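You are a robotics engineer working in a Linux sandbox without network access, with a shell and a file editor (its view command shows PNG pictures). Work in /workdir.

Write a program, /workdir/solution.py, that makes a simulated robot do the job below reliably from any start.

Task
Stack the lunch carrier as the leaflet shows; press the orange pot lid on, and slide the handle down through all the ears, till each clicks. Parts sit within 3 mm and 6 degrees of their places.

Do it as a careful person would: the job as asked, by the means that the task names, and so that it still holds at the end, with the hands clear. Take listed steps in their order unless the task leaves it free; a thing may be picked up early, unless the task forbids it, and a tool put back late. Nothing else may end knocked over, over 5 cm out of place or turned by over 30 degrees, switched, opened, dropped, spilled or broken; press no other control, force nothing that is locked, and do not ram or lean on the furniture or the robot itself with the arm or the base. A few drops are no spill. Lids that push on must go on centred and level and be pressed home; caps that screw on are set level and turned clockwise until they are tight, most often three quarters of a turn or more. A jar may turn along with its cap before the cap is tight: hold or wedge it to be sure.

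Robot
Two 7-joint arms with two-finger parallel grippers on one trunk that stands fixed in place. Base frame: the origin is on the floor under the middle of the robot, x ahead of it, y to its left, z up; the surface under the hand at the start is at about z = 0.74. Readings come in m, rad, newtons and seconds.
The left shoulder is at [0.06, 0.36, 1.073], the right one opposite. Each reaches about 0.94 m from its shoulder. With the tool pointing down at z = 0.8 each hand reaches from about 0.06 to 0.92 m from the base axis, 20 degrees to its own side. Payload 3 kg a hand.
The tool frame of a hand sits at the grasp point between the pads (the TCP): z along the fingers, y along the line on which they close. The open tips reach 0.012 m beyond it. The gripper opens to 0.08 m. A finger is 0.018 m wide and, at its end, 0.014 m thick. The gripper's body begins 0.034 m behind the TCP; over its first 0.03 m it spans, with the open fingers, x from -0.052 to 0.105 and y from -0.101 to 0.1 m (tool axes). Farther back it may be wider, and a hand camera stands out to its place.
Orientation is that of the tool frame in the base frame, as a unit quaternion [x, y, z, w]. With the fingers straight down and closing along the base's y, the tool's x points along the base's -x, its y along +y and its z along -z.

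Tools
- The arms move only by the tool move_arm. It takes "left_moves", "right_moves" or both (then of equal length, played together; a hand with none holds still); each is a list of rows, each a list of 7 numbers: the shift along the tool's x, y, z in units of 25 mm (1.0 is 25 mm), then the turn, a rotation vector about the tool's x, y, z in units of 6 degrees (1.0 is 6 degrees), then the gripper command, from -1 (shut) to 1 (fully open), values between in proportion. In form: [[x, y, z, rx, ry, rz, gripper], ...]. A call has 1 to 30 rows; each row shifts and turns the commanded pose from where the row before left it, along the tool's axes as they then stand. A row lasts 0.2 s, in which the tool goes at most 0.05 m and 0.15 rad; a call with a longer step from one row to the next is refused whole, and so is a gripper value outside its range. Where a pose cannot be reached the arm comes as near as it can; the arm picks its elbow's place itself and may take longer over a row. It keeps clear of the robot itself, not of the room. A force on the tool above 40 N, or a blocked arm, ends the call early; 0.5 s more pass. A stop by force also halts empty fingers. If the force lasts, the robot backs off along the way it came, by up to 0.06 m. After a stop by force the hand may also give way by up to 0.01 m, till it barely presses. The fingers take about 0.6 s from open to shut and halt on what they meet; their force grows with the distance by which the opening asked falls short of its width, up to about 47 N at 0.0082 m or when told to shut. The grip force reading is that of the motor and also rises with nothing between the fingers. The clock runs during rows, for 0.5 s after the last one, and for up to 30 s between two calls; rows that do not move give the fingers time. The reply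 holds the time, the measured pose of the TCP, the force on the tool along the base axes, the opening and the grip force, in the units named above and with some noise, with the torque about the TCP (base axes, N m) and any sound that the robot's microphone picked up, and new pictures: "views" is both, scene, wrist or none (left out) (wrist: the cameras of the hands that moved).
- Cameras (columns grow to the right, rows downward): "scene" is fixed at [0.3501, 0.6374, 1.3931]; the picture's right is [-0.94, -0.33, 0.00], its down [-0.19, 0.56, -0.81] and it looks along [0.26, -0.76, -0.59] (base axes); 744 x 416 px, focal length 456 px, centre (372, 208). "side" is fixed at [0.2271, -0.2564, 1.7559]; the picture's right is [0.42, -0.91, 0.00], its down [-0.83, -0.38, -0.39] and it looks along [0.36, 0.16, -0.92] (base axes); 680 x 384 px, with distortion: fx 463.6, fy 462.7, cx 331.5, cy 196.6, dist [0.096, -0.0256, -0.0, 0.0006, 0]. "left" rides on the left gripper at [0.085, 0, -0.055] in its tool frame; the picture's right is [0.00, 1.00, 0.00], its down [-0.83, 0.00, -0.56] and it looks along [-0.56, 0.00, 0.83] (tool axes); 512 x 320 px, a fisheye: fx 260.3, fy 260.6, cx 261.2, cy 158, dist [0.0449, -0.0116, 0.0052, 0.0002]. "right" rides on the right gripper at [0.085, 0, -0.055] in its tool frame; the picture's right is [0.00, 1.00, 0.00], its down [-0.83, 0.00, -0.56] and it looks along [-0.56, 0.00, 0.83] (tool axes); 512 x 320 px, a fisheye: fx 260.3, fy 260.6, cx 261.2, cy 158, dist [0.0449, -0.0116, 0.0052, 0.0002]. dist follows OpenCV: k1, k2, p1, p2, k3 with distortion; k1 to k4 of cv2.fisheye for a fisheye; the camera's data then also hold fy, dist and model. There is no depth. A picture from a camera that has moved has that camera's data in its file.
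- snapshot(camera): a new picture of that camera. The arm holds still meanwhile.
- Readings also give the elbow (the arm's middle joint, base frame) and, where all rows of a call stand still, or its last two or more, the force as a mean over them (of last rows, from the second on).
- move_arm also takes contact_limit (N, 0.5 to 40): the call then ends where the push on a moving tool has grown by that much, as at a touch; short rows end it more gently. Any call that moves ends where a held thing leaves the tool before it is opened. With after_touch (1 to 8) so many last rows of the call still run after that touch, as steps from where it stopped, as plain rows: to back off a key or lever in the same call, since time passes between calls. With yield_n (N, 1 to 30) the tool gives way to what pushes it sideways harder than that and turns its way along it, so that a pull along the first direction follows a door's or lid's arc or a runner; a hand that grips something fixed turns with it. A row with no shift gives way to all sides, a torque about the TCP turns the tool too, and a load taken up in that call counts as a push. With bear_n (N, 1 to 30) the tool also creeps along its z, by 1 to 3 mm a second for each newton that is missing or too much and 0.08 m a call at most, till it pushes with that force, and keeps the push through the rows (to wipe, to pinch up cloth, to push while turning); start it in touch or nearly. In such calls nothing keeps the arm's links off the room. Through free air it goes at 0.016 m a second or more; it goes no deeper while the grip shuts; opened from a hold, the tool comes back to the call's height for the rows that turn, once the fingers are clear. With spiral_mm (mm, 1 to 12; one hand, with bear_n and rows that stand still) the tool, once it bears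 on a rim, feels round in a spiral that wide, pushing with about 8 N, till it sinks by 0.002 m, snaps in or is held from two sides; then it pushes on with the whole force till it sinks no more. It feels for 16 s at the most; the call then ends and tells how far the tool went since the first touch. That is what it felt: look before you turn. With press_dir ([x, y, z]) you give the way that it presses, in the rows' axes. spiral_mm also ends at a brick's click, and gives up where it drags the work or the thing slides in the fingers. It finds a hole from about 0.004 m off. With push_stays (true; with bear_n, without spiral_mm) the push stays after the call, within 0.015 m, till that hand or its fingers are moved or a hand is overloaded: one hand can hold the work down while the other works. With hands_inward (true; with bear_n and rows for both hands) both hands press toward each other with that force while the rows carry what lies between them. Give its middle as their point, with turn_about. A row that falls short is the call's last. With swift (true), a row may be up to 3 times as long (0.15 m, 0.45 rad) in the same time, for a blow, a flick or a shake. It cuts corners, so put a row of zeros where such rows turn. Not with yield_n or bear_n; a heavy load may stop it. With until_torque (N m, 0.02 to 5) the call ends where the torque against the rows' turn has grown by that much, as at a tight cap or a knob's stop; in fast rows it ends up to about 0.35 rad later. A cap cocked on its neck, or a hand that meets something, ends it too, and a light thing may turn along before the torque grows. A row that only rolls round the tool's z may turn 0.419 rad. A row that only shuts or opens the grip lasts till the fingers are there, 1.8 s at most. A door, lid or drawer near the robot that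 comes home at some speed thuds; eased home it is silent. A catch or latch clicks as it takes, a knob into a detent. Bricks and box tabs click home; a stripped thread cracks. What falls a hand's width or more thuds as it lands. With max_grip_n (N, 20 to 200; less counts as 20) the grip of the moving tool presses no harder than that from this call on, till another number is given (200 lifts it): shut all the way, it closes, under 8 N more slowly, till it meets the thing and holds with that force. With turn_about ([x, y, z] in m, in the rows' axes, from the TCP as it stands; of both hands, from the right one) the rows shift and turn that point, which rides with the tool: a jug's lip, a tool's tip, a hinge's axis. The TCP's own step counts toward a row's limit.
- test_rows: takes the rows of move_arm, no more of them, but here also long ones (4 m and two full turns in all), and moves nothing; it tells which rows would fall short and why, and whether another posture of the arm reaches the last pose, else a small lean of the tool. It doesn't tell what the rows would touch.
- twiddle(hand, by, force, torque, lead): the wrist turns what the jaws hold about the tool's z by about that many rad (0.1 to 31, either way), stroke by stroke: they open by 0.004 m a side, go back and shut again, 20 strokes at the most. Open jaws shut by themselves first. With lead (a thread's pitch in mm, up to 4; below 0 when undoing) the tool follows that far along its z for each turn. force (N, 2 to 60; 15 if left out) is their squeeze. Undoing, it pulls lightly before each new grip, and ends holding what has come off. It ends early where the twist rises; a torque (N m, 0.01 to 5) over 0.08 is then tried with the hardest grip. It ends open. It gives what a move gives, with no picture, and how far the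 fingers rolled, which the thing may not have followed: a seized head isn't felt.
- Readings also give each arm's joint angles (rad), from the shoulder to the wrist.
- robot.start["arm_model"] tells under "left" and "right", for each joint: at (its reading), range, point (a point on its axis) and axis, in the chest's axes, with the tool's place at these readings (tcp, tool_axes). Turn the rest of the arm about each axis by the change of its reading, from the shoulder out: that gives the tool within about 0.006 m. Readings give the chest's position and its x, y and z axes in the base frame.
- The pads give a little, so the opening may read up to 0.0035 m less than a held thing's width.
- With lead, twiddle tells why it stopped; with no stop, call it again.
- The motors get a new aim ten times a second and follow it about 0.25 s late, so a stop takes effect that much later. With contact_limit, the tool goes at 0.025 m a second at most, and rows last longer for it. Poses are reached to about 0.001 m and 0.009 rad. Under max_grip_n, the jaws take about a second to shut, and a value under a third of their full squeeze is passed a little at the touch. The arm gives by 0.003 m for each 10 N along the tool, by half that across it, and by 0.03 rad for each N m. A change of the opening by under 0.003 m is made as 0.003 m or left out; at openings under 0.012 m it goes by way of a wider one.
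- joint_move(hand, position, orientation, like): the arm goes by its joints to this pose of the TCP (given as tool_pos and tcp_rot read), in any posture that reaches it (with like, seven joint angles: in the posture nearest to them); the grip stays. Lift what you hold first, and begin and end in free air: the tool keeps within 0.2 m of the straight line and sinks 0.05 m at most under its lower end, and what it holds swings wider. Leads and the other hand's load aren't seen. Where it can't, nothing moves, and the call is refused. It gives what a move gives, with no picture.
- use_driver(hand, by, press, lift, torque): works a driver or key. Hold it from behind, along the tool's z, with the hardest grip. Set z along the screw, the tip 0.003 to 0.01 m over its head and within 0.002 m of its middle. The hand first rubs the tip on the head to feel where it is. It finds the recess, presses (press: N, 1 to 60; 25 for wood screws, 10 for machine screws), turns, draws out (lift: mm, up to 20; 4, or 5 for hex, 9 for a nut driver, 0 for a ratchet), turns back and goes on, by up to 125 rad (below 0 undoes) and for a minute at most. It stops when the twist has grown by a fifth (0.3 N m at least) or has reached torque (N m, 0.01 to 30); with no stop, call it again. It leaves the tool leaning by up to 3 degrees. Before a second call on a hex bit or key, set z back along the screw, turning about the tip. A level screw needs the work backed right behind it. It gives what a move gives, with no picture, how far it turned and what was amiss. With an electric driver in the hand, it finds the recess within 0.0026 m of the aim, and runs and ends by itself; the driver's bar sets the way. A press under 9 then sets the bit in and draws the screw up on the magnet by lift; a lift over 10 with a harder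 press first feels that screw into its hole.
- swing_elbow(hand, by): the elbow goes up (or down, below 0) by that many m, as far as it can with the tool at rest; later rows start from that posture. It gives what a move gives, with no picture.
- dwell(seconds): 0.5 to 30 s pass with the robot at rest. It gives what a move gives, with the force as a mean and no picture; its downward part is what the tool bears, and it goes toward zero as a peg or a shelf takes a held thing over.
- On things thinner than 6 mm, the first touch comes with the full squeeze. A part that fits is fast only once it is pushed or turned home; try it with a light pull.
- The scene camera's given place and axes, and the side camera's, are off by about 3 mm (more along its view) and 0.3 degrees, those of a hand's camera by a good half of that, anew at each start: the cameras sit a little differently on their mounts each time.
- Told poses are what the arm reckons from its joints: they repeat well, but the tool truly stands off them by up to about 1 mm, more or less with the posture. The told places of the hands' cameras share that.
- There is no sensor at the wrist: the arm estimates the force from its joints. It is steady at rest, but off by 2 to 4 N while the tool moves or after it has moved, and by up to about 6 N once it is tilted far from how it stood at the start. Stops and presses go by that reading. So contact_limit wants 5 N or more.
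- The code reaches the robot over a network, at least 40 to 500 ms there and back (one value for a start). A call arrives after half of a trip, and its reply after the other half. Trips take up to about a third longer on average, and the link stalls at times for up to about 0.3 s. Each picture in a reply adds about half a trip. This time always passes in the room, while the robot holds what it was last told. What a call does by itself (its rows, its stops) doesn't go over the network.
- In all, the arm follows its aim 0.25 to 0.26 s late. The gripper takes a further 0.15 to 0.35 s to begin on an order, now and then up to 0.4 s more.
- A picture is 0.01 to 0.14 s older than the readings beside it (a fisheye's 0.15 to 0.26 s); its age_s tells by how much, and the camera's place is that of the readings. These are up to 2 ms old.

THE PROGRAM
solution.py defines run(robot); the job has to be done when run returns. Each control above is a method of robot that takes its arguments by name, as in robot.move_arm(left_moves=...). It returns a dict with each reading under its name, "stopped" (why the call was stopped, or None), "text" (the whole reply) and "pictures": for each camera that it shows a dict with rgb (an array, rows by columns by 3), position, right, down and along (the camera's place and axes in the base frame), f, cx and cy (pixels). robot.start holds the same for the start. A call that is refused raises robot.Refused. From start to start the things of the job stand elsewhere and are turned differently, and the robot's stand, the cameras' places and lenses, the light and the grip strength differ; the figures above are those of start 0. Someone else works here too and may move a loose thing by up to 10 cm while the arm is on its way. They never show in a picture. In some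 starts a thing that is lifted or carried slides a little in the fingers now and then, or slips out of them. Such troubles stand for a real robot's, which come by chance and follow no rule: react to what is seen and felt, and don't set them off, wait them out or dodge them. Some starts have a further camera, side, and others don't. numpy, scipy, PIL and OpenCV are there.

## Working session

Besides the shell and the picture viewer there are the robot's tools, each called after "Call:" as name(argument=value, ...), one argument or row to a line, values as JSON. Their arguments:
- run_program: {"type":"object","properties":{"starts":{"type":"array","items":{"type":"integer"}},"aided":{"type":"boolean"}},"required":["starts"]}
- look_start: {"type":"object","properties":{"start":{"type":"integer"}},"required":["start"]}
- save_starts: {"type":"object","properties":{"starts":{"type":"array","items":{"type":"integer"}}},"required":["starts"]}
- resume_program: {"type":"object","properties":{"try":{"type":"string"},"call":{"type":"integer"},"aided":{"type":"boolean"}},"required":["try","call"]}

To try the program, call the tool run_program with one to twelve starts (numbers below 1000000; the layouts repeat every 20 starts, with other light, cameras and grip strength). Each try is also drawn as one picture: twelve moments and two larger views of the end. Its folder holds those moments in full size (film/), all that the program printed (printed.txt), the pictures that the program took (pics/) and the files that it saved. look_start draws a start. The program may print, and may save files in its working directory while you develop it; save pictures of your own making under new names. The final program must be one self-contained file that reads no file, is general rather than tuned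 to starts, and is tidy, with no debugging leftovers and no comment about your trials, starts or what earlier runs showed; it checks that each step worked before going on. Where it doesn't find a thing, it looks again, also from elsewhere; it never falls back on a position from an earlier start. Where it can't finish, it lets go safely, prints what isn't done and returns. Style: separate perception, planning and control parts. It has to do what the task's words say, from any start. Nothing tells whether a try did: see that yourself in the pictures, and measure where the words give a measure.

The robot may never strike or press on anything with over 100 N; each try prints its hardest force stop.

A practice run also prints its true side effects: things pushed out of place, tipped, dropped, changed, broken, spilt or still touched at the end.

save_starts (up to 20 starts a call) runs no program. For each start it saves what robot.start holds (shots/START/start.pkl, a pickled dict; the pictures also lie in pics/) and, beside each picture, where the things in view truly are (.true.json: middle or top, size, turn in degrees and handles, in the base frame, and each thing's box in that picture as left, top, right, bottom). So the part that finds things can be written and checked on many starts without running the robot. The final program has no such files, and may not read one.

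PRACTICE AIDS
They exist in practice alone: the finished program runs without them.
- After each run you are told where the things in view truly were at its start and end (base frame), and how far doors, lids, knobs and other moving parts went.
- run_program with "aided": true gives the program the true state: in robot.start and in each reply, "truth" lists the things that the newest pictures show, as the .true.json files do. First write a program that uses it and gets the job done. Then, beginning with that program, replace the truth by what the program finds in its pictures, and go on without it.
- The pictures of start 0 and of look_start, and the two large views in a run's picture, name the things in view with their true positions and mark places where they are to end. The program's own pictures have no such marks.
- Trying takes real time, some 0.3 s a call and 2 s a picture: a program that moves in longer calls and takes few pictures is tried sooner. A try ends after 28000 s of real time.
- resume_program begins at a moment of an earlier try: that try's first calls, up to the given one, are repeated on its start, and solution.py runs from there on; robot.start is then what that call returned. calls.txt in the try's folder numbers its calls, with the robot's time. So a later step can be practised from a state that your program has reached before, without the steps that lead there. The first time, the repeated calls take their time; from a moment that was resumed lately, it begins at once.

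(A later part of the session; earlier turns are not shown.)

View /workdir/runs/012_start1/film.png

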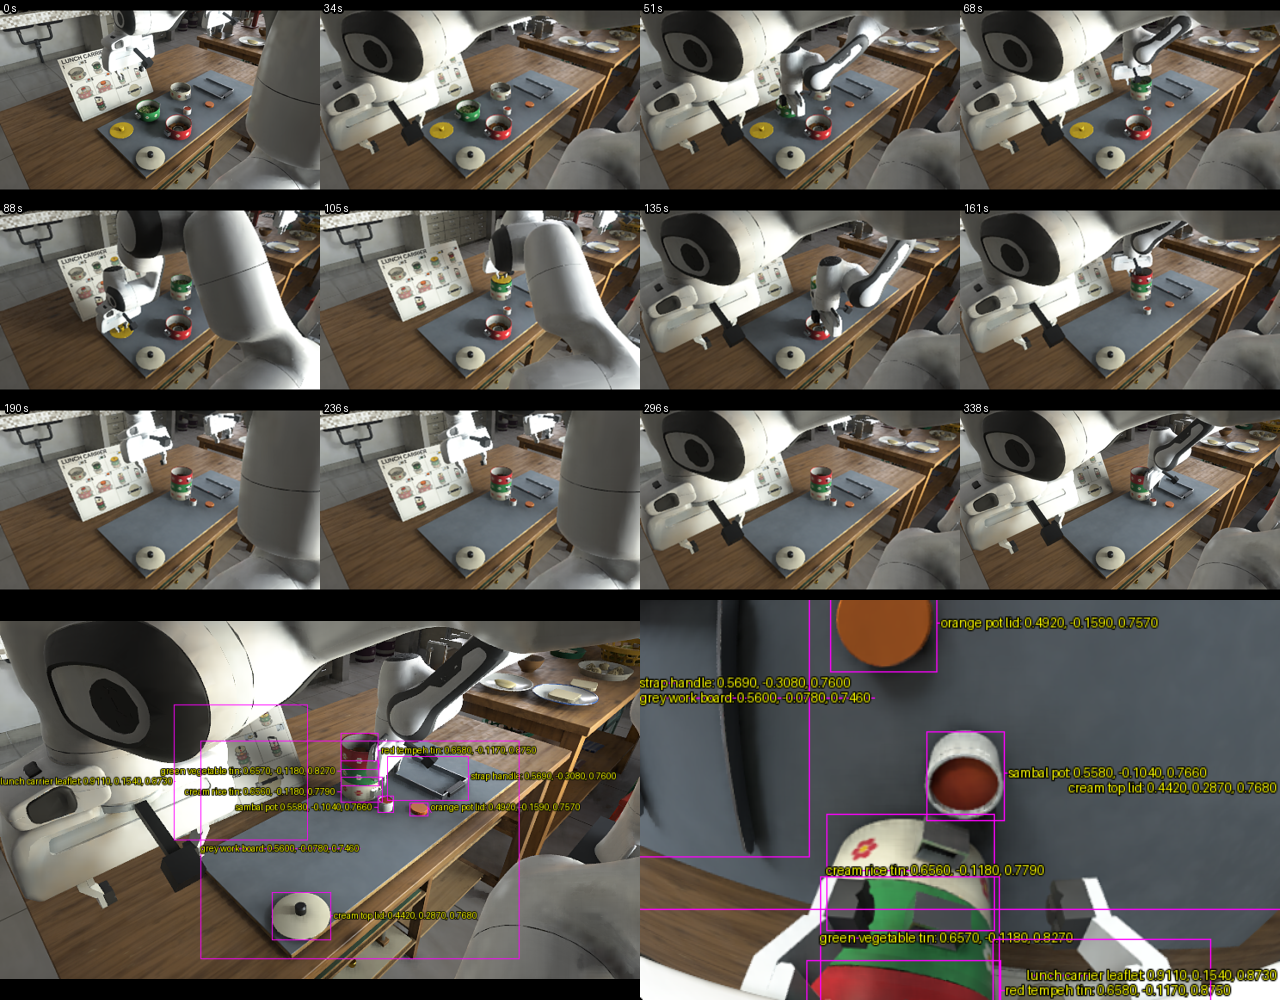

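```bash
cd /workdir && ls && wc -l src/*.py && cat build.sh hooks.py && cat src/10_head.py src/20_shapes.py
```

```text
build.sh
camlib.py
dev.py
hooks.py
kin.py
lib_dev.py
mont.py
pics
runs
shots
solution.py
src
start0
t1.py
t10.py
t11.py
t12.py
t13.py
t14.py
t15.py
t16.py
t17.py
t18.py
t2.py
t3.py
t4.py
t5.py
t6.py
t7.py
t8.py
t9.py
tmp
tools_a.py
tools_b.py
  102 src/10_head.py
  253 src/20_shapes.py
  203 src/30_view.py
  161 src/40_find.py
  102 src/45_scene.py
  199 src/50_plan.py
  114 src/60_hand.py
  255 src/70_job.py
 1389 total
#!/bin/sh
cd /workdir; if [ "$1" = final ]; then cat src/*.py > solution.py; else cat src/*.py hooks.py $1 > solution.py; fi; python -c "import solution"


# ---- dev hooks ----
import pickle, sys, traceback
np.set_printoptions(precision=1, suppress=True, linewidth=200)
LOG = []
def log(*a): LOG.append(" ".join(str(x) for x in a))
class Recorder:
    def __init__(s, robot): s.robot = robot; s.start = robot.start; s.Refused = robot.Refused; s.calls = []
    def __getattr__(s, name):
        def call(**k):
            r = getattr(s.robot, name)(**k)
            s.calls.append((name, k, {**r, "pictures": {c: {a: b for a, b in p.items() if a != "rgb"} for c, p in r.get("pictures", {}).items()}}))
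            heard = [l for l in r["text"].splitlines() if "heard" in l]
            if r.get("stopped") or heard: log("   #%d" % len(s.calls), str(r.get("stopped"))[:70], *heard)
            return r
        return call
REC = [None]
def ncall(): return len(REC[0].calls)
def _wrap(cls, name, after=None, before=None):
    f = getattr(cls, name)
    def g(*a, **k):
        if before: before(*a)
        r = f(*a, **k)
        if after: after(r, *a)
        return r
    setattr(cls, name, g)
def tw(t): return np.r_[t[:3] * 1000, np.degrees(t[3:])]
TRACKS = []
_refit = refit
def refit(part, poses, views, *a):
    t = _refit(part, poses, views, *a); TRACKS.append((ncall(), part, t, views[-1].load))
    log("     fit #%d" % ncall(), part, "sup %.2f sh %.2f" % (t.support, t.share), "d", tw(twist_between(poses[0], t.pose)), "z %.1f" % (t.pose[2, 3] * 1000)); return t
for _n in ("survey", "ready_base", "stack", "take", "set_down", "put_in_stack", "press", "fit_handle", "recover"):
    if hasattr(Job, _n): _wrap(Job, _n, before=lambda s, *a, n=_n: log("#%d" % ncall(), n, *[getattr(x, "side", x) for x in a if isinstance(x, (Hand, RoundPart, Handle))]))
_wrap(Job, "is_seated", lambda r, s, part, pose: log("   seated?", r, tw(twist_between(s.seat_of(part, pose), pose))))
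_wrap(Hand, "feel", lambda r, s, t, *a: log("   feel #%d" % ncall(), r, tw(twist_between(t, s.pose)), "F", s.reply[s.side + "_ft_force"]))
_wrap(Hand, "shut", lambda r, s, *a: log("   shut", s.opening, s.reply[s.side + "_grasp_force"]))
_wrap(Scene, "survey", lambda r, s, v: log("   found level %.1f" % (s.level * 1000), "missing", r))
_print = print
def print(*a): log("PRINT", *a); _print(*a)
_run = run
def run(robot):
    REC[0] = rec = Recorder(robot)
    try: _run(rec)
    except Exception as e:
        log(traceback.format_exc()); _print("EXC", repr(e), "at call", ncall())
    if type(robot).__name__ != "Replay":
        open("log.txt", "w").write("\n".join(LOG) + "\n"); pickle.dump((robot.start, rec.calls), open("rec.pkl", "wb"))
"""Stacks the lunch carrier in the leaflet's order and slides its handle home.

The file has four parts: geometry and the shapes of the parts, perception (hand
cameras), planning (reach, grasps, free spots) and control (hands and steps).
Poses are 4x4 matrices in the base frame; units are m, rad and N.
"""
from collections import namedtuple

import cv2
import numpy as np
from scipy.spatial.transform import Rotation


# =============================================================================
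# Geometry
# =============================================================================

X, Y, Z = np.eye(3)
deg = np.radians


def frame(position=(0, 0, 0), rotation=None):
    pose = np.eye(4)
    pose[:3, 3] = position
    if rotation is not None:
        pose[:3, :3] = rotation
    return pose


def shift(x=0.0, y=0.0, z=0.0):
    return frame((x, y, z))


def turn(axis, angle=1.0):
    return frame(rotation=Rotation.from_rotvec(np.multiply(axis, angle)).as_matrix())


def inverse(pose):
    return frame(-pose[:3, :3].T @ pose[:3, 3], pose[:3, :3].T)


def apply(pose, points):
    return np.asarray(points) @ pose[:3, :3].T + pose[:3, 3]


def rotvec(pose):
    return Rotation.from_matrix(pose[:3, :3]).as_rotvec()


def nudged(pose, twist):
    """The pose shifted by twist[:3] and turned about its origin by twist[3:], in its own axes."""
    return pose @ shift(*twist[:3]) @ turn(twist[3:])


def twist_between(a, b):
    step = inverse(a) @ b
    return np.r_[step[:3, 3], rotvec(step)]


def raised(pose, height):
    return shift(z=height) @ pose


def at_height(pose, height):
    return raised(pose, height - pose[2, 3])


def upright(position, yaw=0.0):
    return frame(position) @ turn(Z, yaw)


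def pointing_down(position, yaw=0.0):
    """A tool pose with the fingers down; at yaw 0 the hand's camera looks ahead."""
    return upright(position, yaw) @ turn(Y, np.pi)


def yaw_of(pose):
    """The heading of a part or tool, taken from its y axis."""
    return np.arctan2(-pose[0, 1], pose[1, 1])


def tilt_of(pose):
    return np.arccos(np.clip(pose[2, 2], -1, 1))


def wrap(angle, period=2 * np.pi):
    return (angle + period / 2) % period - period / 2


def flat_distance(a, b):
    return float(np.linalg.norm(a[:2, 3] - b[:2, 3]))


def radial(angles):
    return np.stack([np.cos(angles), np.sin(angles), np.zeros_like(angles)], -1)


def box_corners(low, high):
    return np.array([[x, y, z] for x in (low[0], high[0]) for y in (low[1], high[1])
                     for z in (low[2], high[2])])


# =============================================================================
# The parts: their measures and the edges that they show to a camera
# =============================================================================

# Colour weights: the weighted sum of R, G and B is high on a surface of that colour.
RED = np.array([1.0, -1.0, 0.0])
GREEN = np.array([-1.0, 1.0, 0.0])
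YELLOW = np.array([0.35, 0.35, -0.7])
ORANGE = np.array([0.7, 0.0, -0.7])
LIGHT = np.array([0.25, 0.25, 0.15])
DARK = -2 * LIGHT
STEEL = np.zeros(3)  # mirrors its surroundings: any change of colour counts as its edge


def edge_points(points, along, inward, colour):
    """Rows of 12 numbers: a point, the edge's direction, the way to the coloured side, its colour."""
    return np.hstack([np.broadcast_to(a, np.shape(points)) for a in (points, along, inward, colour)])


def line_edge(start, end, inward, colour, spacing=0.003):
    start, end = np.asarray(start, float), np.asarray(end, float)
    length = np.linalg.norm(end - start)
    count = max(2, int(length / spacing))
    steps = (np.arange(count) + 0.5) / count
    return edge_points(start + steps[:, None] * (end - start), (end - start) / length, inward, colour)


def circle_edge(eye, radius, height, colour, side="all", coloured_outside=False):
    """A circle round the z axis, or the arc of it that is "near" to or "far" from the eye."""
    out = radial(np.linspace(0, 2 * np.pi, int(40 + 1200 * radius), endpoint=False))
    if side != "all":
        out = out[(out @ eye > radius) == (side == "near")]
    return edge_points(radius * out + height * Z, np.cross(Z, out), out if coloured_outside else -out, colour)


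def cylinder_outline(eye, radius, low, high, colour, with_foot=True):
    edges = [circle_edge(eye, radius, high, colour, "far")]
    if with_foot:
        edges.append(circle_edge(eye, radius, low, colour, "near"))
    distance = np.hypot(eye[0], eye[1])
    if distance > 1.1 * radius and high - low > 0.008:
        for sign in (-1, 1):
            out = radial(np.arctan2(eye[1], eye[0]) + sign * np.arccos(radius / distance))
            edges.append(line_edge(radius * out + low * Z, radius * out + high * Z, -out, colour, 0.004))
    return np.vstack(edges)


def box_edges(eye, low, high, colour, axes=(0, 1, 2), spacing=0.004):
    """The edges of a box along the given axes: its outline, and of steel also the creases."""
    low, high = np.asarray(low, float), np.asarray(high, float)
    edges = [np.zeros((0, 12))]
    for axis in axes:
        a, b = (axis + 1) % 3, (axis + 2) % 3
        for end_a, sign_a in ((low, -1), (high, 1)):
            for end_b, sign_b in ((low, -1), (high, 1)):
                faces_seen = int(sign_a * (eye[a] - end_a[a]) > 0) + int(sign_b * (eye[b] - end_b[b]) > 0)
                if faces_seen == 1 or (faces_seen == 2 and not colour.any()):
                    start, end, inward = low.copy(), high.copy(), np.zeros(3)
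                    start[[a, b]] = end[[a, b]] = end_a[a], end_b[b]
                    inward[[a, b]] = -sign_a, -sign_b
                    edges.append(line_edge(start, end, inward, colour, spacing))
    return np.vstack(edges)


Patch = namedtuple("Patch", "hue points normals")  # spots of one hue on a part or beside it
Cylinder = namedtuple("Cylinder", "radius low high")


def ring_patch(hue, radius, height, facing=0, count=12):
    """Spots on a circle, on a face that looks up (facing 0), outward (1) or inward (-1)."""
    out = radial(np.linspace(0, 2 * np.pi, count, endpoint=False))
    return Patch(hue, radius * out + height * Z, facing * out if facing else np.tile(Z, (count, 1)))


def row_patch(hue, start, end, count=9):
    """Spots on a line, on a face that looks along y."""
    return Patch(hue, np.linspace(start, end, count), np.tile(Y, (count, 1)))


def hidden_by(cylinder, eye, points):
    """Which sight lines from the eye to the points cross the wall or the floor of a cylinder."""
    ray = points - eye
    a = np.maximum((ray[:, :2] ** 2).sum(1), 1e-12)
    b = ray[:, :2] @ eye[:2]
    square = b * b - a * (eye[:2] @ eye[:2] - cylinder.radius ** 2)
    hidden = np.zeros(len(points), bool)
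    for sign in (-1, 1):
        t = (-b + sign * np.sqrt(np.maximum(square, 0))) / a
        z = eye[2] + t * ray[:, 2]
        hidden |= (square > 0) & (t > 0) & (t < 0.985) & (z > cylinder.low) & (z < cylinder.high)
    t = (cylinder.low - eye[2]) / np.where(abs(ray[:, 2]) > 1e-9, ray[:, 2], 1e-9)
    on_floor = np.linalg.norm(eye[:2] + t[:, None] * ray[:, :2], axis=1) < cylinder.radius
    return hidden | (on_floor & (t > 0) & (t < 0.985))


def flower_edges(radius, height, colour):
    """The petals' rims of the flowers that stand every 45 degrees between a tin's ears."""
    centre, petal, rim = (a.ravel() for a in np.meshgrid(deg([45, 90, 135, 225, 270, 315]),
                                                        deg(np.arange(0, 360, 60)), deg([-50, -17, 17, 50])))
    spot = 0.0058 * radial(petal) + 0.0034 * radial(petal + rim)
    out = radial(centre + spot[:, 0] / radius)
    away = np.cos(petal + rim)[:, None] * np.cross(Z, out) + np.sin(petal + rim)[:, None] * Z
    return edge_points(radius * out + (height + spot[:, 1:2]) * Z, np.cross(out, away), -away, colour)


class RoundPart:
    """A part that is round about its z axis, with its origin in the middle of its foot."""

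    has_ears = False
    clearness = 0.9  # the share of its edges that a good picture shows

    def __init__(self, name, hue, colour):
        self.name, self.hue, self.colour = name, hue, colour

    def __repr__(self):
        return self.name

    def edges(self, eye):
        return self.outline(eye)


class Tin(RoundPart):
    """A tin, with its ears on its x axis."""

    radius, height, inner_radius, foot = 0.055, 0.054, 0.0524, 0.008
    ear_reach, ear_half_width, ear_low, ear_high = 0.0705, 0.0127, 0.0255, 0.0415
    solids = [Cylinder(radius, foot, height)]
    has_ears = True

    def __init__(self, name, hue, colour):
        super().__init__(name, hue, colour)
        self.clearness = 0.85 if hue == "cream" else 0.72
        self.flowers = flower_edges(self.radius, 0.031, -LIGHT if hue == "cream" else LIGHT)
        self.patches = [ring_patch(hue, self.radius, 0.013, 1), ring_patch(hue, self.radius, 0.047, 1),
                        ring_patch("cream", self.inner_radius, 0.047, -1), ring_patch("board", 0.064, 0, 1)]

    def outline(self, eye):
        rim_side = "near" if self.hue == "cream" else "all"
        return np.vstack([cylinder_outline(eye, self.radius, self.foot, self.height, self.colour),
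                          circle_edge(eye, self.inner_radius, self.height, self.colour, rim_side, True)])

    def flowers_seen(self, eye):
        sight = eye - self.flowers[:, :3]
        facing = (sight[:, :2] * self.flowers[:, :2]).sum(1) / self.radius
        return self.flowers[facing > 0.12 * np.linalg.norm(sight, axis=1)]

    def edges(self, eye):
        return np.vstack([self.outline(eye), self.flowers_seen(eye)])

    def marks(self, eye):
        """The edges that tell how the tin is turned: those of its flowers and ears."""
        ears = []
        for sign in (-1, 1):
            near, far = sorted((sign * self.radius, sign * self.ear_reach))
            low, high = (near, -self.ear_half_width, self.ear_low), (far, self.ear_half_width, self.ear_high)
            ears.append(box_edges(eye, low, high, STEEL))
        ears = np.vstack(ears)
        clear_of_wall = abs(ears[:, 0]) > self.radius + 0.0015
        behind = hidden_by(Cylinder(self.radius + 0.001, 0, self.height), eye, ears[:, :3])
        return np.vstack([ears[clear_of_wall & ~behind], self.flowers_seen(eye)])


class InnerLid(RoundPart):
    radius, height, thickness, knob_radius = 0.0515, 0.019, 0.0028, 0.0105
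    solids = [Cylinder(radius, 0, thickness), Cylinder(knob_radius, thickness, height)]
    patches = [ring_patch("yellow", 0.045, thickness), ring_patch("yellow", 0.025, thickness),
               ring_patch("board", 0.059, 0)]

    def outline(self, eye):
        return cylinder_outline(eye, self.radius, 0, self.thickness, self.colour)


class TopLid(RoundPart):
    radius, height, foot, brim, knob_radius, knob_low = 0.055, 0.033, 0.0068, 0.008, 0.0107, 0.0164
    solids = [Cylinder(radius, foot, brim), Cylinder(knob_radius, knob_low, height)]
    patches = [ring_patch("cream", 0.047, brim), ring_patch("cream", 0.030, 0.012),
               ring_patch("dark", 0.004, 0.028, count=4), ring_patch("board", 0.064, 0)]

    def outline(self, eye):
        return np.vstack([cylinder_outline(eye, self.radius, self.foot, self.brim, self.colour),
                          cylinder_outline(eye, self.knob_radius, self.knob_low, self.height - 0.0028, DARK)])


class Pot(RoundPart):
    radius, height, inner_radius = 0.019, 0.0275, 0.0167
    solids = [Cylinder(radius, 0, height)]
    patches = [ring_patch("cream", radius, 0.014, 1), ring_patch("sambal", 0.005, 0.021, count=4),
               ring_patch("board", 0.027, 0, 1)]

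    def outline(self, eye):
        return np.vstack([cylinder_outline(eye, self.radius, 0, self.height, self.colour),
                          circle_edge(eye, self.inner_radius, self.height, -RED, "near", True)])


class PotLid(RoundPart):
    radius, height = 0.0213, 0.0115
    solids = [Cylinder(radius, 0, height)]
    patches = [ring_patch("orange", 0.016, height), ring_patch("board", 0.034, 0)]

    def outline(self, eye):
        return cylinder_outline(eye, self.radius, 0, self.height, self.colour)


class Handle:
    """The strap handle. Origin: the middle of its grip; x along the grip, the legs along -z."""

    name, has_ears, solids, clearness = "handle", False, [], 0.62
    half_span, strap, half_width, leg_length = 0.0625, 0.003, 0.007, 0.192
    grip = np.array([0.039, 0.0075, 0.009])  # half measures
    patches = [row_patch("dark", (-0.033, 0.005, 0), (0.033, 0.005, 0)),
               row_patch("strip", (half_span, 0.002, -0.02), (half_span, 0.002, -0.18)),
               row_patch("strip", (-half_span, 0.002, -0.02), (-half_span, 0.002, -0.18)),
               row_patch("board", (0, -0.0075, -0.03), (0, -0.0075, -0.18))]

    def __repr__(self):
        return self.name

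    def edges(self, eye):
        edges = [box_edges(eye, -self.grip, self.grip, DARK, spacing=0.002)]
        half = self.strap / 2
        for sign in (-1, 1):
            x = sign * self.half_span
            edges.append(box_edges(eye, (x - half, -self.half_width, 0.010 - self.leg_length),
                                   (x + half, self.half_width, -half), STEEL, axes=[2], spacing=0.005))
            near, far = sorted((sign * self.grip[0], x))
            edges.append(box_edges(eye, (near, -self.half_width, -half), (far, self.half_width, half),
                                   STEEL, axes=[0]))
        return np.vstack(edges)

    outline = edges


CREAM_TIN = Tin("cream tin", "cream", LIGHT)
GREEN_TIN = Tin("green tin", "green", GREEN)
RED_TIN = Tin("red tin", "red", RED)
INNER_LID = InnerLid("yellow inner lid", "yellow", YELLOW)
TOP_LID = TopLid("cream top lid", "cream", LIGHT)
POT = Pot("sambal pot", "cream", LIGHT)
POT_LID = PotLid("orange pot lid", "orange", ORANGE)
HANDLE = Handle()
PARTS = [CREAM_TIN, GREEN_TIN, INNER_LID, RED_TIN, POT, POT_LID, TOP_LID, HANDLE]



# What each part rests on; how high its foot lies over that part's foot once it is seated,
# and when it first meets the rim that takes it.
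Seat = namedtuple("Seat", "support height entry")
SEATS = {GREEN_TIN: Seat(CREAM_TIN, 0.048, 0.054),
         INNER_LID: Seat(GREEN_TIN, 0.028, 0.054),
         RED_TIN: Seat(GREEN_TIN, 0.048, 0.054),
         POT: Seat(RED_TIN, 0.003, 0.016),
         POT_LID: Seat(POT, 0.020, 0.0275),
         TOP_LID: Seat(RED_TIN, 0.048, 0.054)}
```

```bash
cd /workdir && cat src/30_view.py src/40_find.py
```

```text
# =============================================================================
# Perception
# =============================================================================

def gripper_blocks(opening):
    """Corners (tool frame) of convex blocks that cover the gripper as its own camera sees it."""
    blocks = [box_corners((-0.02, y, -0.045), (0.02, y + 0.02, -0.034)) for y in np.arange(-0.1, 0.09, 0.02)]
    for sign in (-1, 1):
        place = shift(y=sign * opening / 2) @ np.diag([1, sign, 1, 1])
        pad = box_corners((-0.0095, -0.0005, -0.007), (0.0095, 0.0155, 0.0125))
        bend = box_corners((-0.011, 0.008, -0.008), (0.011, 0.016, -0.006))
        root = box_corners((-0.011, 0.012, -0.036), (0.011, 0.028, -0.022))
        blocks += [apply(place, pad), apply(place, np.vstack([bend, root]))]
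    return blocks


def finger_edges(opening):
    """The edges of the white fingers (tool frame) on the side that faces the camera."""
    edges = []
    for sign in (-1, 1):
        for start, end, inward in (((0.0148, -0.004), (0.0148, 0.008), -Y), ((0.0092, -0.004), (0.0092, 0.008), Y),
                                   ((0.0105, 0.0097), (0.0135, 0.0097), -Z),
                                   ((0.0170, -0.0067), (0.0266, -0.0205), -Y)):
            ends = [(0.009, sign * (opening / 2 + out), z) for out, z in (start, end)]
            edges.append(line_edge(*ends, inward * [1, sign, 1], LIGHT, 0.0007))
    return np.vstack(edges)


def camera_pose(picture):
    u, _, vt = np.linalg.svd(np.array([picture["right"], picture["down"], picture["along"]], float).T)
    return frame(picture["position"], u @ vt)


class View:
    """A picture of a hand camera.

    `in_tool` is the camera's told pose in the tool frame, `mount` the correction of that pose,
    which all pictures of one camera share.
    """

    def __init__(self, picture, tool_position, in_tool, mount, opening):
        self.rgb = cv2.GaussianBlur(np.asarray(picture["rgb"], np.float32), (0, 0), 0.7)
        self.tool = frame(tool_position, (camera_pose(picture) @ inverse(in_tool))[:3, :3])
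        self.told = self.tool @ in_tool
        self.focal = np.array([picture["f"], picture.get("fy", picture["f"])])
        self.centre = np.array([picture["cx"], picture["cy"]])
        self.distortion = np.array(picture.get("dist", np.zeros(4)), float)[:4]
        self.opening, self.mount = opening, mount
        self.load = []  # what the hand holds in this picture, with its pose
        self._free = None

    @property
    def pose(self):
        return nudged(self.told, self.mount)

    def pixels(self, points):
        local = apply(inverse(self.pose), points)
        off_axis = np.hypot(local[..., 0], local[..., 1]) + 1e-12
        angle = np.arctan2(off_axis, local[..., 2])
        bent = angle * np.polyval([*self.distortion[::-1], 1], angle ** 2)
        return local[..., :2] * (bent / off_axis)[..., None] * self.focal + self.centre

    def sample(self, pixels):
        """The picture's colours at a 2D array of positions between its pixels."""
        pixels = pixels.astype(np.float32)
        return cv2.remap(self.rgb, pixels[..., 0], pixels[..., 1], cv2.INTER_LINEAR)

    def nearest(self, points):
        """The rows and columns of the pixels that are nearest to the points' images."""
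        pixels = np.clip(self.pixels(points).round(), 0, np.array(self.rgb.shape[1::-1]) - 1).astype(int)
        return pixels[..., 1], pixels[..., 0]

    @property
    def free(self):
        """True where the picture shows the room, False on the gripper and at the border."""
        if self._free is None:
            mask = np.ones(self.rgb.shape[:2], np.uint8)
            for block in gripper_blocks(self.opening):
                fine = (block[:, None] + np.linspace(0, 1, 9)[:, None, None, None] * (block - block[:, None]))
                outline = np.clip(self.pixels(apply(self.tool, fine.reshape(-1, 3))), -2000, 2000)
                cv2.fillConvexPoly(mask, cv2.convexHull(outline.round().astype(np.int32)), 0)
            mask = cv2.erode(mask, np.ones((7, 7), np.uint8), borderType=cv2.BORDER_CONSTANT, borderValue=0)
            self._free = mask.astype(bool)
        return self._free

    def shows(self, points, others=()):
        """Which points are in the picture and hidden neither by the gripper nor by other parts."""
        seen = self.free[self.nearest(points)]
        eye = self.pose[:3, 3]
        for part, pose in [*others, *self.load]:
            into = inverse(pose)
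            for solid in part.solids:
                padded = Cylinder(solid.radius + 0.001, solid.low, solid.high)
                seen &= ~hidden_by(padded, apply(into, eye), apply(into, points))
        return seen


def edge_profiles(view, edges, pose, offsets):
    """The strength of each model edge in the picture, at offsets (px) across it.

    Also gives how far each point would move across its edge (px) for each metre it is shifted.
    """
    points = apply(pose, edges[:, :3])
    pixels = view.pixels(points)
    slopes = np.stack([view.pixels(points + 1e-5 * axis) - pixels for axis in np.eye(3)], -1) / 1e-5
    along = np.einsum("nij,nj->ni", slopes, edges[:, 3:6] @ pose[:3, :3].T)
    inward = np.einsum("nij,nj->ni", slopes, edges[:, 6:9] @ pose[:3, :3].T)
    along /= np.linalg.norm(along, axis=1, keepdims=True) + 1e-9
    across = along[:, ::-1] * [1, -1]
    across *= np.where((across * inward).sum(1) < 0, -1, 1)[:, None]
    line = pixels[:, None] + offsets[None, :, None] * across[:, None]
    change = sum(view.sample(line + 0.75 * across[:, None] + k * along[:, None])
                 - view.sample(line - 0.75 * across[:, None] + k * along[:, None]) for k in (-1, 0, 1)) / 4.5
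    colour = edges[:, 9:12]
    strength = np.where(colour.any(1)[:, None], np.einsum("nkc,nc->nk", change, colour),
                        np.linalg.norm(change, axis=2) / 1.7)
    return strength, np.einsum("ni,nij->nj", across, slopes)


EDGE_LEVEL = 2.0  # grey levels per pixel at which an edge counts half


def match_edges(view, edges, pose, reach):
    """For each model edge point: the offset (px) of the picture's edge, a weight, and the slope."""
    offsets = np.arange(-reach - 0.5, reach + 0.51, 0.5)
    strength, slopes = edge_profiles(view, edges, pose, offsets)
    before, middle, after = strength[:, :-2], strength[:, 1:-1], strength[:, 2:]
    peaks = np.where((middle > before) & (middle >= after), np.maximum(middle, 0), 0)
    best = (np.sqrt(peaks) * np.exp(-0.5 * (offsets[1:-1] / reach) ** 2)).argmax(1)
    before, middle, after, peak = (a[np.arange(len(best)), best] for a in (before, middle, after, peaks))
    fine = 0.25 * (after - before) / np.maximum(2 * middle - before - after, 1e-6)
    return offsets[1:-1][best] + np.clip(fine, -0.25, 0.25), peak ** 2 / (peak ** 2 + EDGE_LEVEL ** 2), slopes


def twist_rows(pose, points, slopes):
    """How the points move across their edges when they ride with a twist of the pose."""
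    local = slopes @ pose[:3, :3]
    return np.hstack([local, np.cross(apply(inverse(pose), points), local)])


class Track:
    """A shape that is being fitted to pictures, held loosely (by `spread`) at its expected pose."""

    def __init__(self, edges_of, pose, views, spread, others=(), behind_gripper=True):
        self.edges_of, self.expected, self.pose, self.views = edges_of, pose, pose, views
        self.spread, self.others, self.behind_gripper = np.asarray(spread, float), others, behind_gripper
        self.support = self.share = 0.0

    def visible_edges(self, view, pose):
        edges = self.edges_of(apply(inverse(pose), view.pose[:3, 3]))
        if not self.behind_gripper:
            return edges, 1.0
        seen = view.shows(apply(pose, edges[:, :3]), self.others)
        return edges[seen], seen.mean() if len(seen) else 0.0

    def measure(self, reach):
        """Offsets, weights and their slopes by the shape's and by the camera's twist."""
        found, self.share = [np.zeros((0, 14))], 0.0
        for view in self.views:
            edges, share = self.visible_edges(view, self.pose)
            self.share = max(self.share, share)
            if len(edges) > 3:
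                offsets, weights, slopes = match_edges(view, edges, self.pose, reach)
                points = apply(self.pose, edges[:, :3])
                found.append(np.column_stack([offsets, weights, twist_rows(self.pose, points, slopes),
                                              -twist_rows(view.pose, points, slopes)]))
        found = np.vstack(found)
        self.support = float(np.mean(found[:, 1] * (abs(found[:, 0]) < 1.2))) if len(found) else 0.0
        return found


MOUNT_SPREAD = np.array([0.002] * 3 + [0.004] * 3)


def fit(tracks, reaches=(8, 5, 3, 2), mount=None):
    """Moves the tracks (and the camera's mount, if given) until their edges lie on the pictures'."""
    size = 6 * len(tracks) + 6
    for reach in reaches:
        data, blocks = [], []
        for index, track in enumerate(tracks):
            data.append(track.measure(reach))
            block = np.zeros((len(data[-1]), size))
            block[:, 6 * index:6 * index + 6] = data[-1][:, 2:8]
            if mount is not None:
                block[:, -6:] = data[-1][:, 8:]
            blocks.append(block)
        (offsets, weights), rows = np.vstack(data)[:, :2].T, np.vstack(blocks)
        stiffness = np.concatenate([t.spread for t in tracks] + [MOUNT_SPREAD]) ** -2
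        strayed = np.concatenate([twist_between(t.expected, t.pose) for t in tracks]
                                 + [np.zeros(6) if mount is None else mount])
        step = np.zeros(size)
        for scale in np.geomspace(reach, max(0.5, reach / 5), 5):
            robust = weights / (1 + ((offsets - rows @ step) / scale) ** 2) ** 2
            step = np.linalg.solve(rows.T @ (rows * robust[:, None]) + np.diag(stiffness),
                                   rows.T @ (robust * offsets) - stiffness * strayed)
        for index, track in enumerate(tracks):
            track.pose = nudged(track.pose, step[6 * index:6 * index + 6])
        if mount is not None:
            mount += step[-6:]
    for track in tracks:
        track.measure(2)




def calibrate(views):
    """Corrects the mount of the views' camera so that the fingers show where they are."""
    tracks = [Track(lambda eye, view=view: finger_edges(view.opening), view.tool, [view], np.full(6, 1e-6),
                    behind_gripper=False) for view in views]
    fit(tracks, (14, 10, 6, 3, 2), views[0].mount)
    return min(track.support for track in tracks)


# Ranges of log(R/G), log(G/B) and log brightness, each taken against the colour of the board.
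HUES = {"board": ((-0.10, -0.10, -1.2), (0.10, 0.12, 0.5)),
        "cream": ((0.01, 0.06, -0.5), (0.26, 0.32, 3)),
        "green": ((-3, 0.15, -1.5), (-0.3, 3, 3)),
        "yellow": ((0.05, 0.8, -0.3), (0.5, 6, 3)),
        "red": ((0.65, -0.4, -1.2), (4, 0.3, 3)),
        "sambal": ((0.6, 0.05, -0.6), (2, 0.9, 3)),
        "orange": ((0.45, 0.6, 0.0), (1.0, 3, 3)),
        "dark": ((-0.2, -0.2, -4), (0.2, 0.2, -0.38))}

WORK_GRID = np.mgrid[0.28:0.96:0.005, -0.72:0.56:0.005].transpose(1, 2, 0)
WORK_AREA = WORK_GRID.reshape(-1, 2)
WORK_MIDDLE = np.mgrid[0.50:0.70:0.005, -0.50:0.15:0.005].transpose(1, 2, 0).reshape(-1, 2)


def colour_measures(rgb):
    logs = np.log(rgb + 1.0)
    return np.stack([logs[..., 0] - logs[..., 1], logs[..., 1] - logs[..., 2], logs.max(-1)], -1)


def hue_maps(view, level):
    """For each hue, and for narrow strips, a map of where the picture shows it.

    The board is the commonest colour in the middle of the work area.
    """
    points = np.column_stack([WORK_MIDDLE, np.full(len(WORK_MIDDLE), level)])
    colours = view.rgb[view.nearest(points[view.shows(points)])]
    measures = colour_measures(colours)
    tint = np.median(measures[:, :2], axis=0)
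    for width in (0.2, 0.1, 0.06):
        alike = np.linalg.norm(measures[:, :2] - tint, axis=1) < width
        tint = np.median(measures[alike, :2], axis=0) if alike.any() else tint
    board = np.median(colours[alike] if alike.any() else colours, axis=0)
    measures = colour_measures((view.rgb + 1) * 100 / (board + 1) - 1) - [0, 0, np.log(100)]
    maps = {hue: ((measures > low) & (measures < high)).all(-1) for hue, (low, high) in HUES.items()}
    maps["cream"] &= ~maps["dark"]
    maps["board"] &= ~maps["cream"]
    brightness = np.clip(60 * measures[..., 2] + 128, 0, 255).astype(np.uint8)
    maps["strip"] = cv2.dilate(cv2.absdiff(brightness, cv2.medianBlur(brightness, 21)), np.ones((3, 3))) > 12
    return maps


def patch_share(patch, poses, views, maps):
    """For each of many poses of a part: the share of the patch's visible spots that show its hue."""
    turns = poses[:, :3, :3].transpose(0, 2, 1)
    points, normals = patch.points @ turns + poses[:, None, :3, 3], patch.normals @ turns
    hits, count = np.zeros(len(poses)), np.zeros(len(poses))
    for view, hues in zip(views, maps):
        sight, pixels = view.pose[:3, 3] - points, view.nearest(points)
        seen = view.free[pixels] & ((sight * normals).sum(-1) > 0.2 * np.linalg.norm(sight, axis=-1))
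        hits += (seen & hues[patch.hue][pixels]).sum(1)
        count += seen.sum(1)
    return hits / (count + 1)


def lying(part, position, yaw=0.0):
    """The pose of a part that rests on a level surface at this position."""
    if part is HANDLE:
        return upright(np.add(position, (0, 0, HANDLE.grip[1])), yaw) @ turn(X, np.pi / 2)
    return upright(position, yaw)


def loose_spread(part, place=0.02, height=0.0005, tilt=0.001, yaw=0.2):
    """How far a part that lies about may be off its expected pose, in the part's own axes."""
    if part is HANDLE:
        return np.array([place, height, place, tilt, yaw, tilt])
    return np.array([place, place, height, tilt, tilt, yaw])


def likely_poses(part, views, maps, level, others):
    """The best few poses of the part by its colours, each with its match from 0 to 1."""
    places = np.column_stack([WORK_AREA, np.full(len(WORK_AREA), level)])
    for other, pose in others:
        if other is not HANDLE:
            places = places[np.linalg.norm(places[:, :2] - pose[:2, 3], axis=1) > other.radius]
    yaws = [0.0]
    if part is HANDLE:
        darkness = np.mean([hues["dark"][view.nearest(places + 0.012 * Z)] for view, hues in zip(views, maps)], 0)
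        places, yaws = places[darkness > 0.3], deg(np.arange(0, 360, 3))
    found = []
    for yaw in yaws:
        poses, match = np.tile(lying(part, (0, 0, 0), yaw), (len(places), 1, 1)), np.ones(len(places))
        poses[:, :3, 3] += places
        for patch in part.patches:
            share = patch_share(patch, poses, views, maps)
            poses, match = poses[share > 0.15], (match * share)[share > 0.15]
        found += zip(poses, match ** (1 / len(part.patches)))
    best = []
    for pose, match in sorted(found, key=lambda pair: -pair[1]):
        if len(best) < 8 and all(flat_distance(pose, other) > 0.02 for other, _ in best):
            best.append((pose, match))
    return best


def turned_right(tin, pose, views, others):
    """The tin's pose, turned about its axis to where its ears and flowers show best."""
    def evidence(turned):
        track, strengths = Track(tin.marks, turned, views, None, others), [np.zeros(1)]
        for view in views:
            edges = track.visible_edges(view, turned)[0]
            if len(edges):
                strengths.append(edge_profiles(view, edges, turned, np.array([-0.7, 0, 0.7]))[0].max(1))
        strengths = np.concatenate(strengths)
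        return np.mean(strengths / (abs(strengths) + 3 * EDGE_LEVEL))

    return max((pose @ turn(Z, angle) for angle in deg(np.arange(-90, 90, 2))), key=evidence)


def search(part, views, maps, level, others, level_spread):
    """Looks all over the work area for a part that rests at this level. Gives its pose, or None."""
    best, best_score = None, 0.33
    for pose, match in likely_poses(part, views, maps, level, others):
        spread = loose_spread(part, height=level_spread, tilt=0.1 if part is TOP_LID else 0.01)
        track = Track(part.outline, pose, views, spread, others)
        fit([track], (10, 8, 5, 3, 2))
        if match * track.support / part.clearness > best_score:
            best, best_score = track.pose, match * track.support / part.clearness
    return turned_right(part, best, views, others) if best is not None and part.has_ears else best


def board_outline(views, maps, level, parts):
    """The corners of the board: of the patch of its colour on and round which the parts stand."""
    points = np.column_stack([WORK_AREA, np.full(len(WORK_AREA), level)])
    votes = sum(view.shows(points, parts) * (2 * hues["board"][view.nearest(points)] - 1)
                for view, hues in zip(views, maps))
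    middles = cv2.convexHull(np.float32([pose[:2, 3] for _, pose in parts]))
    inside = np.array([cv2.pointPolygonTest(middles, tuple(spot), True) for spot in WORK_AREA])
    cells = ((votes > 0) & (inside > -0.14)).reshape(WORK_GRID.shape[:2]).astype(np.uint8)
    labels = cv2.connectedComponents(cv2.morphologyEx(cells, cv2.MORPH_OPEN, np.ones((4, 4))))[1].ravel()
    on_board = np.isin(labels, labels[(inside > 0.01) & (labels > 0)])
    return cv2.convexHull(np.vstack([np.float32(WORK_AREA[on_board]), middles[:, 0]]))


def refit(part, poses, views, spread, others):
    """Fits a part to the pictures, starting from each of the poses in turn until one fits well."""
    best = None
    for pose in poses:
        track = Track(part.outline, pose, views, spread, others)
        fit([track], (12, 8, 5, 3))
        track.edges_of = part.edges
        fit([track], (6, 3, 2, 1.5))
        if best is None or track.support > best.support:
            best = track
        if best.support > 0.85 * part.clearness:
            break
    return best


def is_sound(track, part):
    """Whether enough of the part's edges are in view and were found."""
    return track.share > 0.2 and track.support > 0.6 * part.clearness
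```

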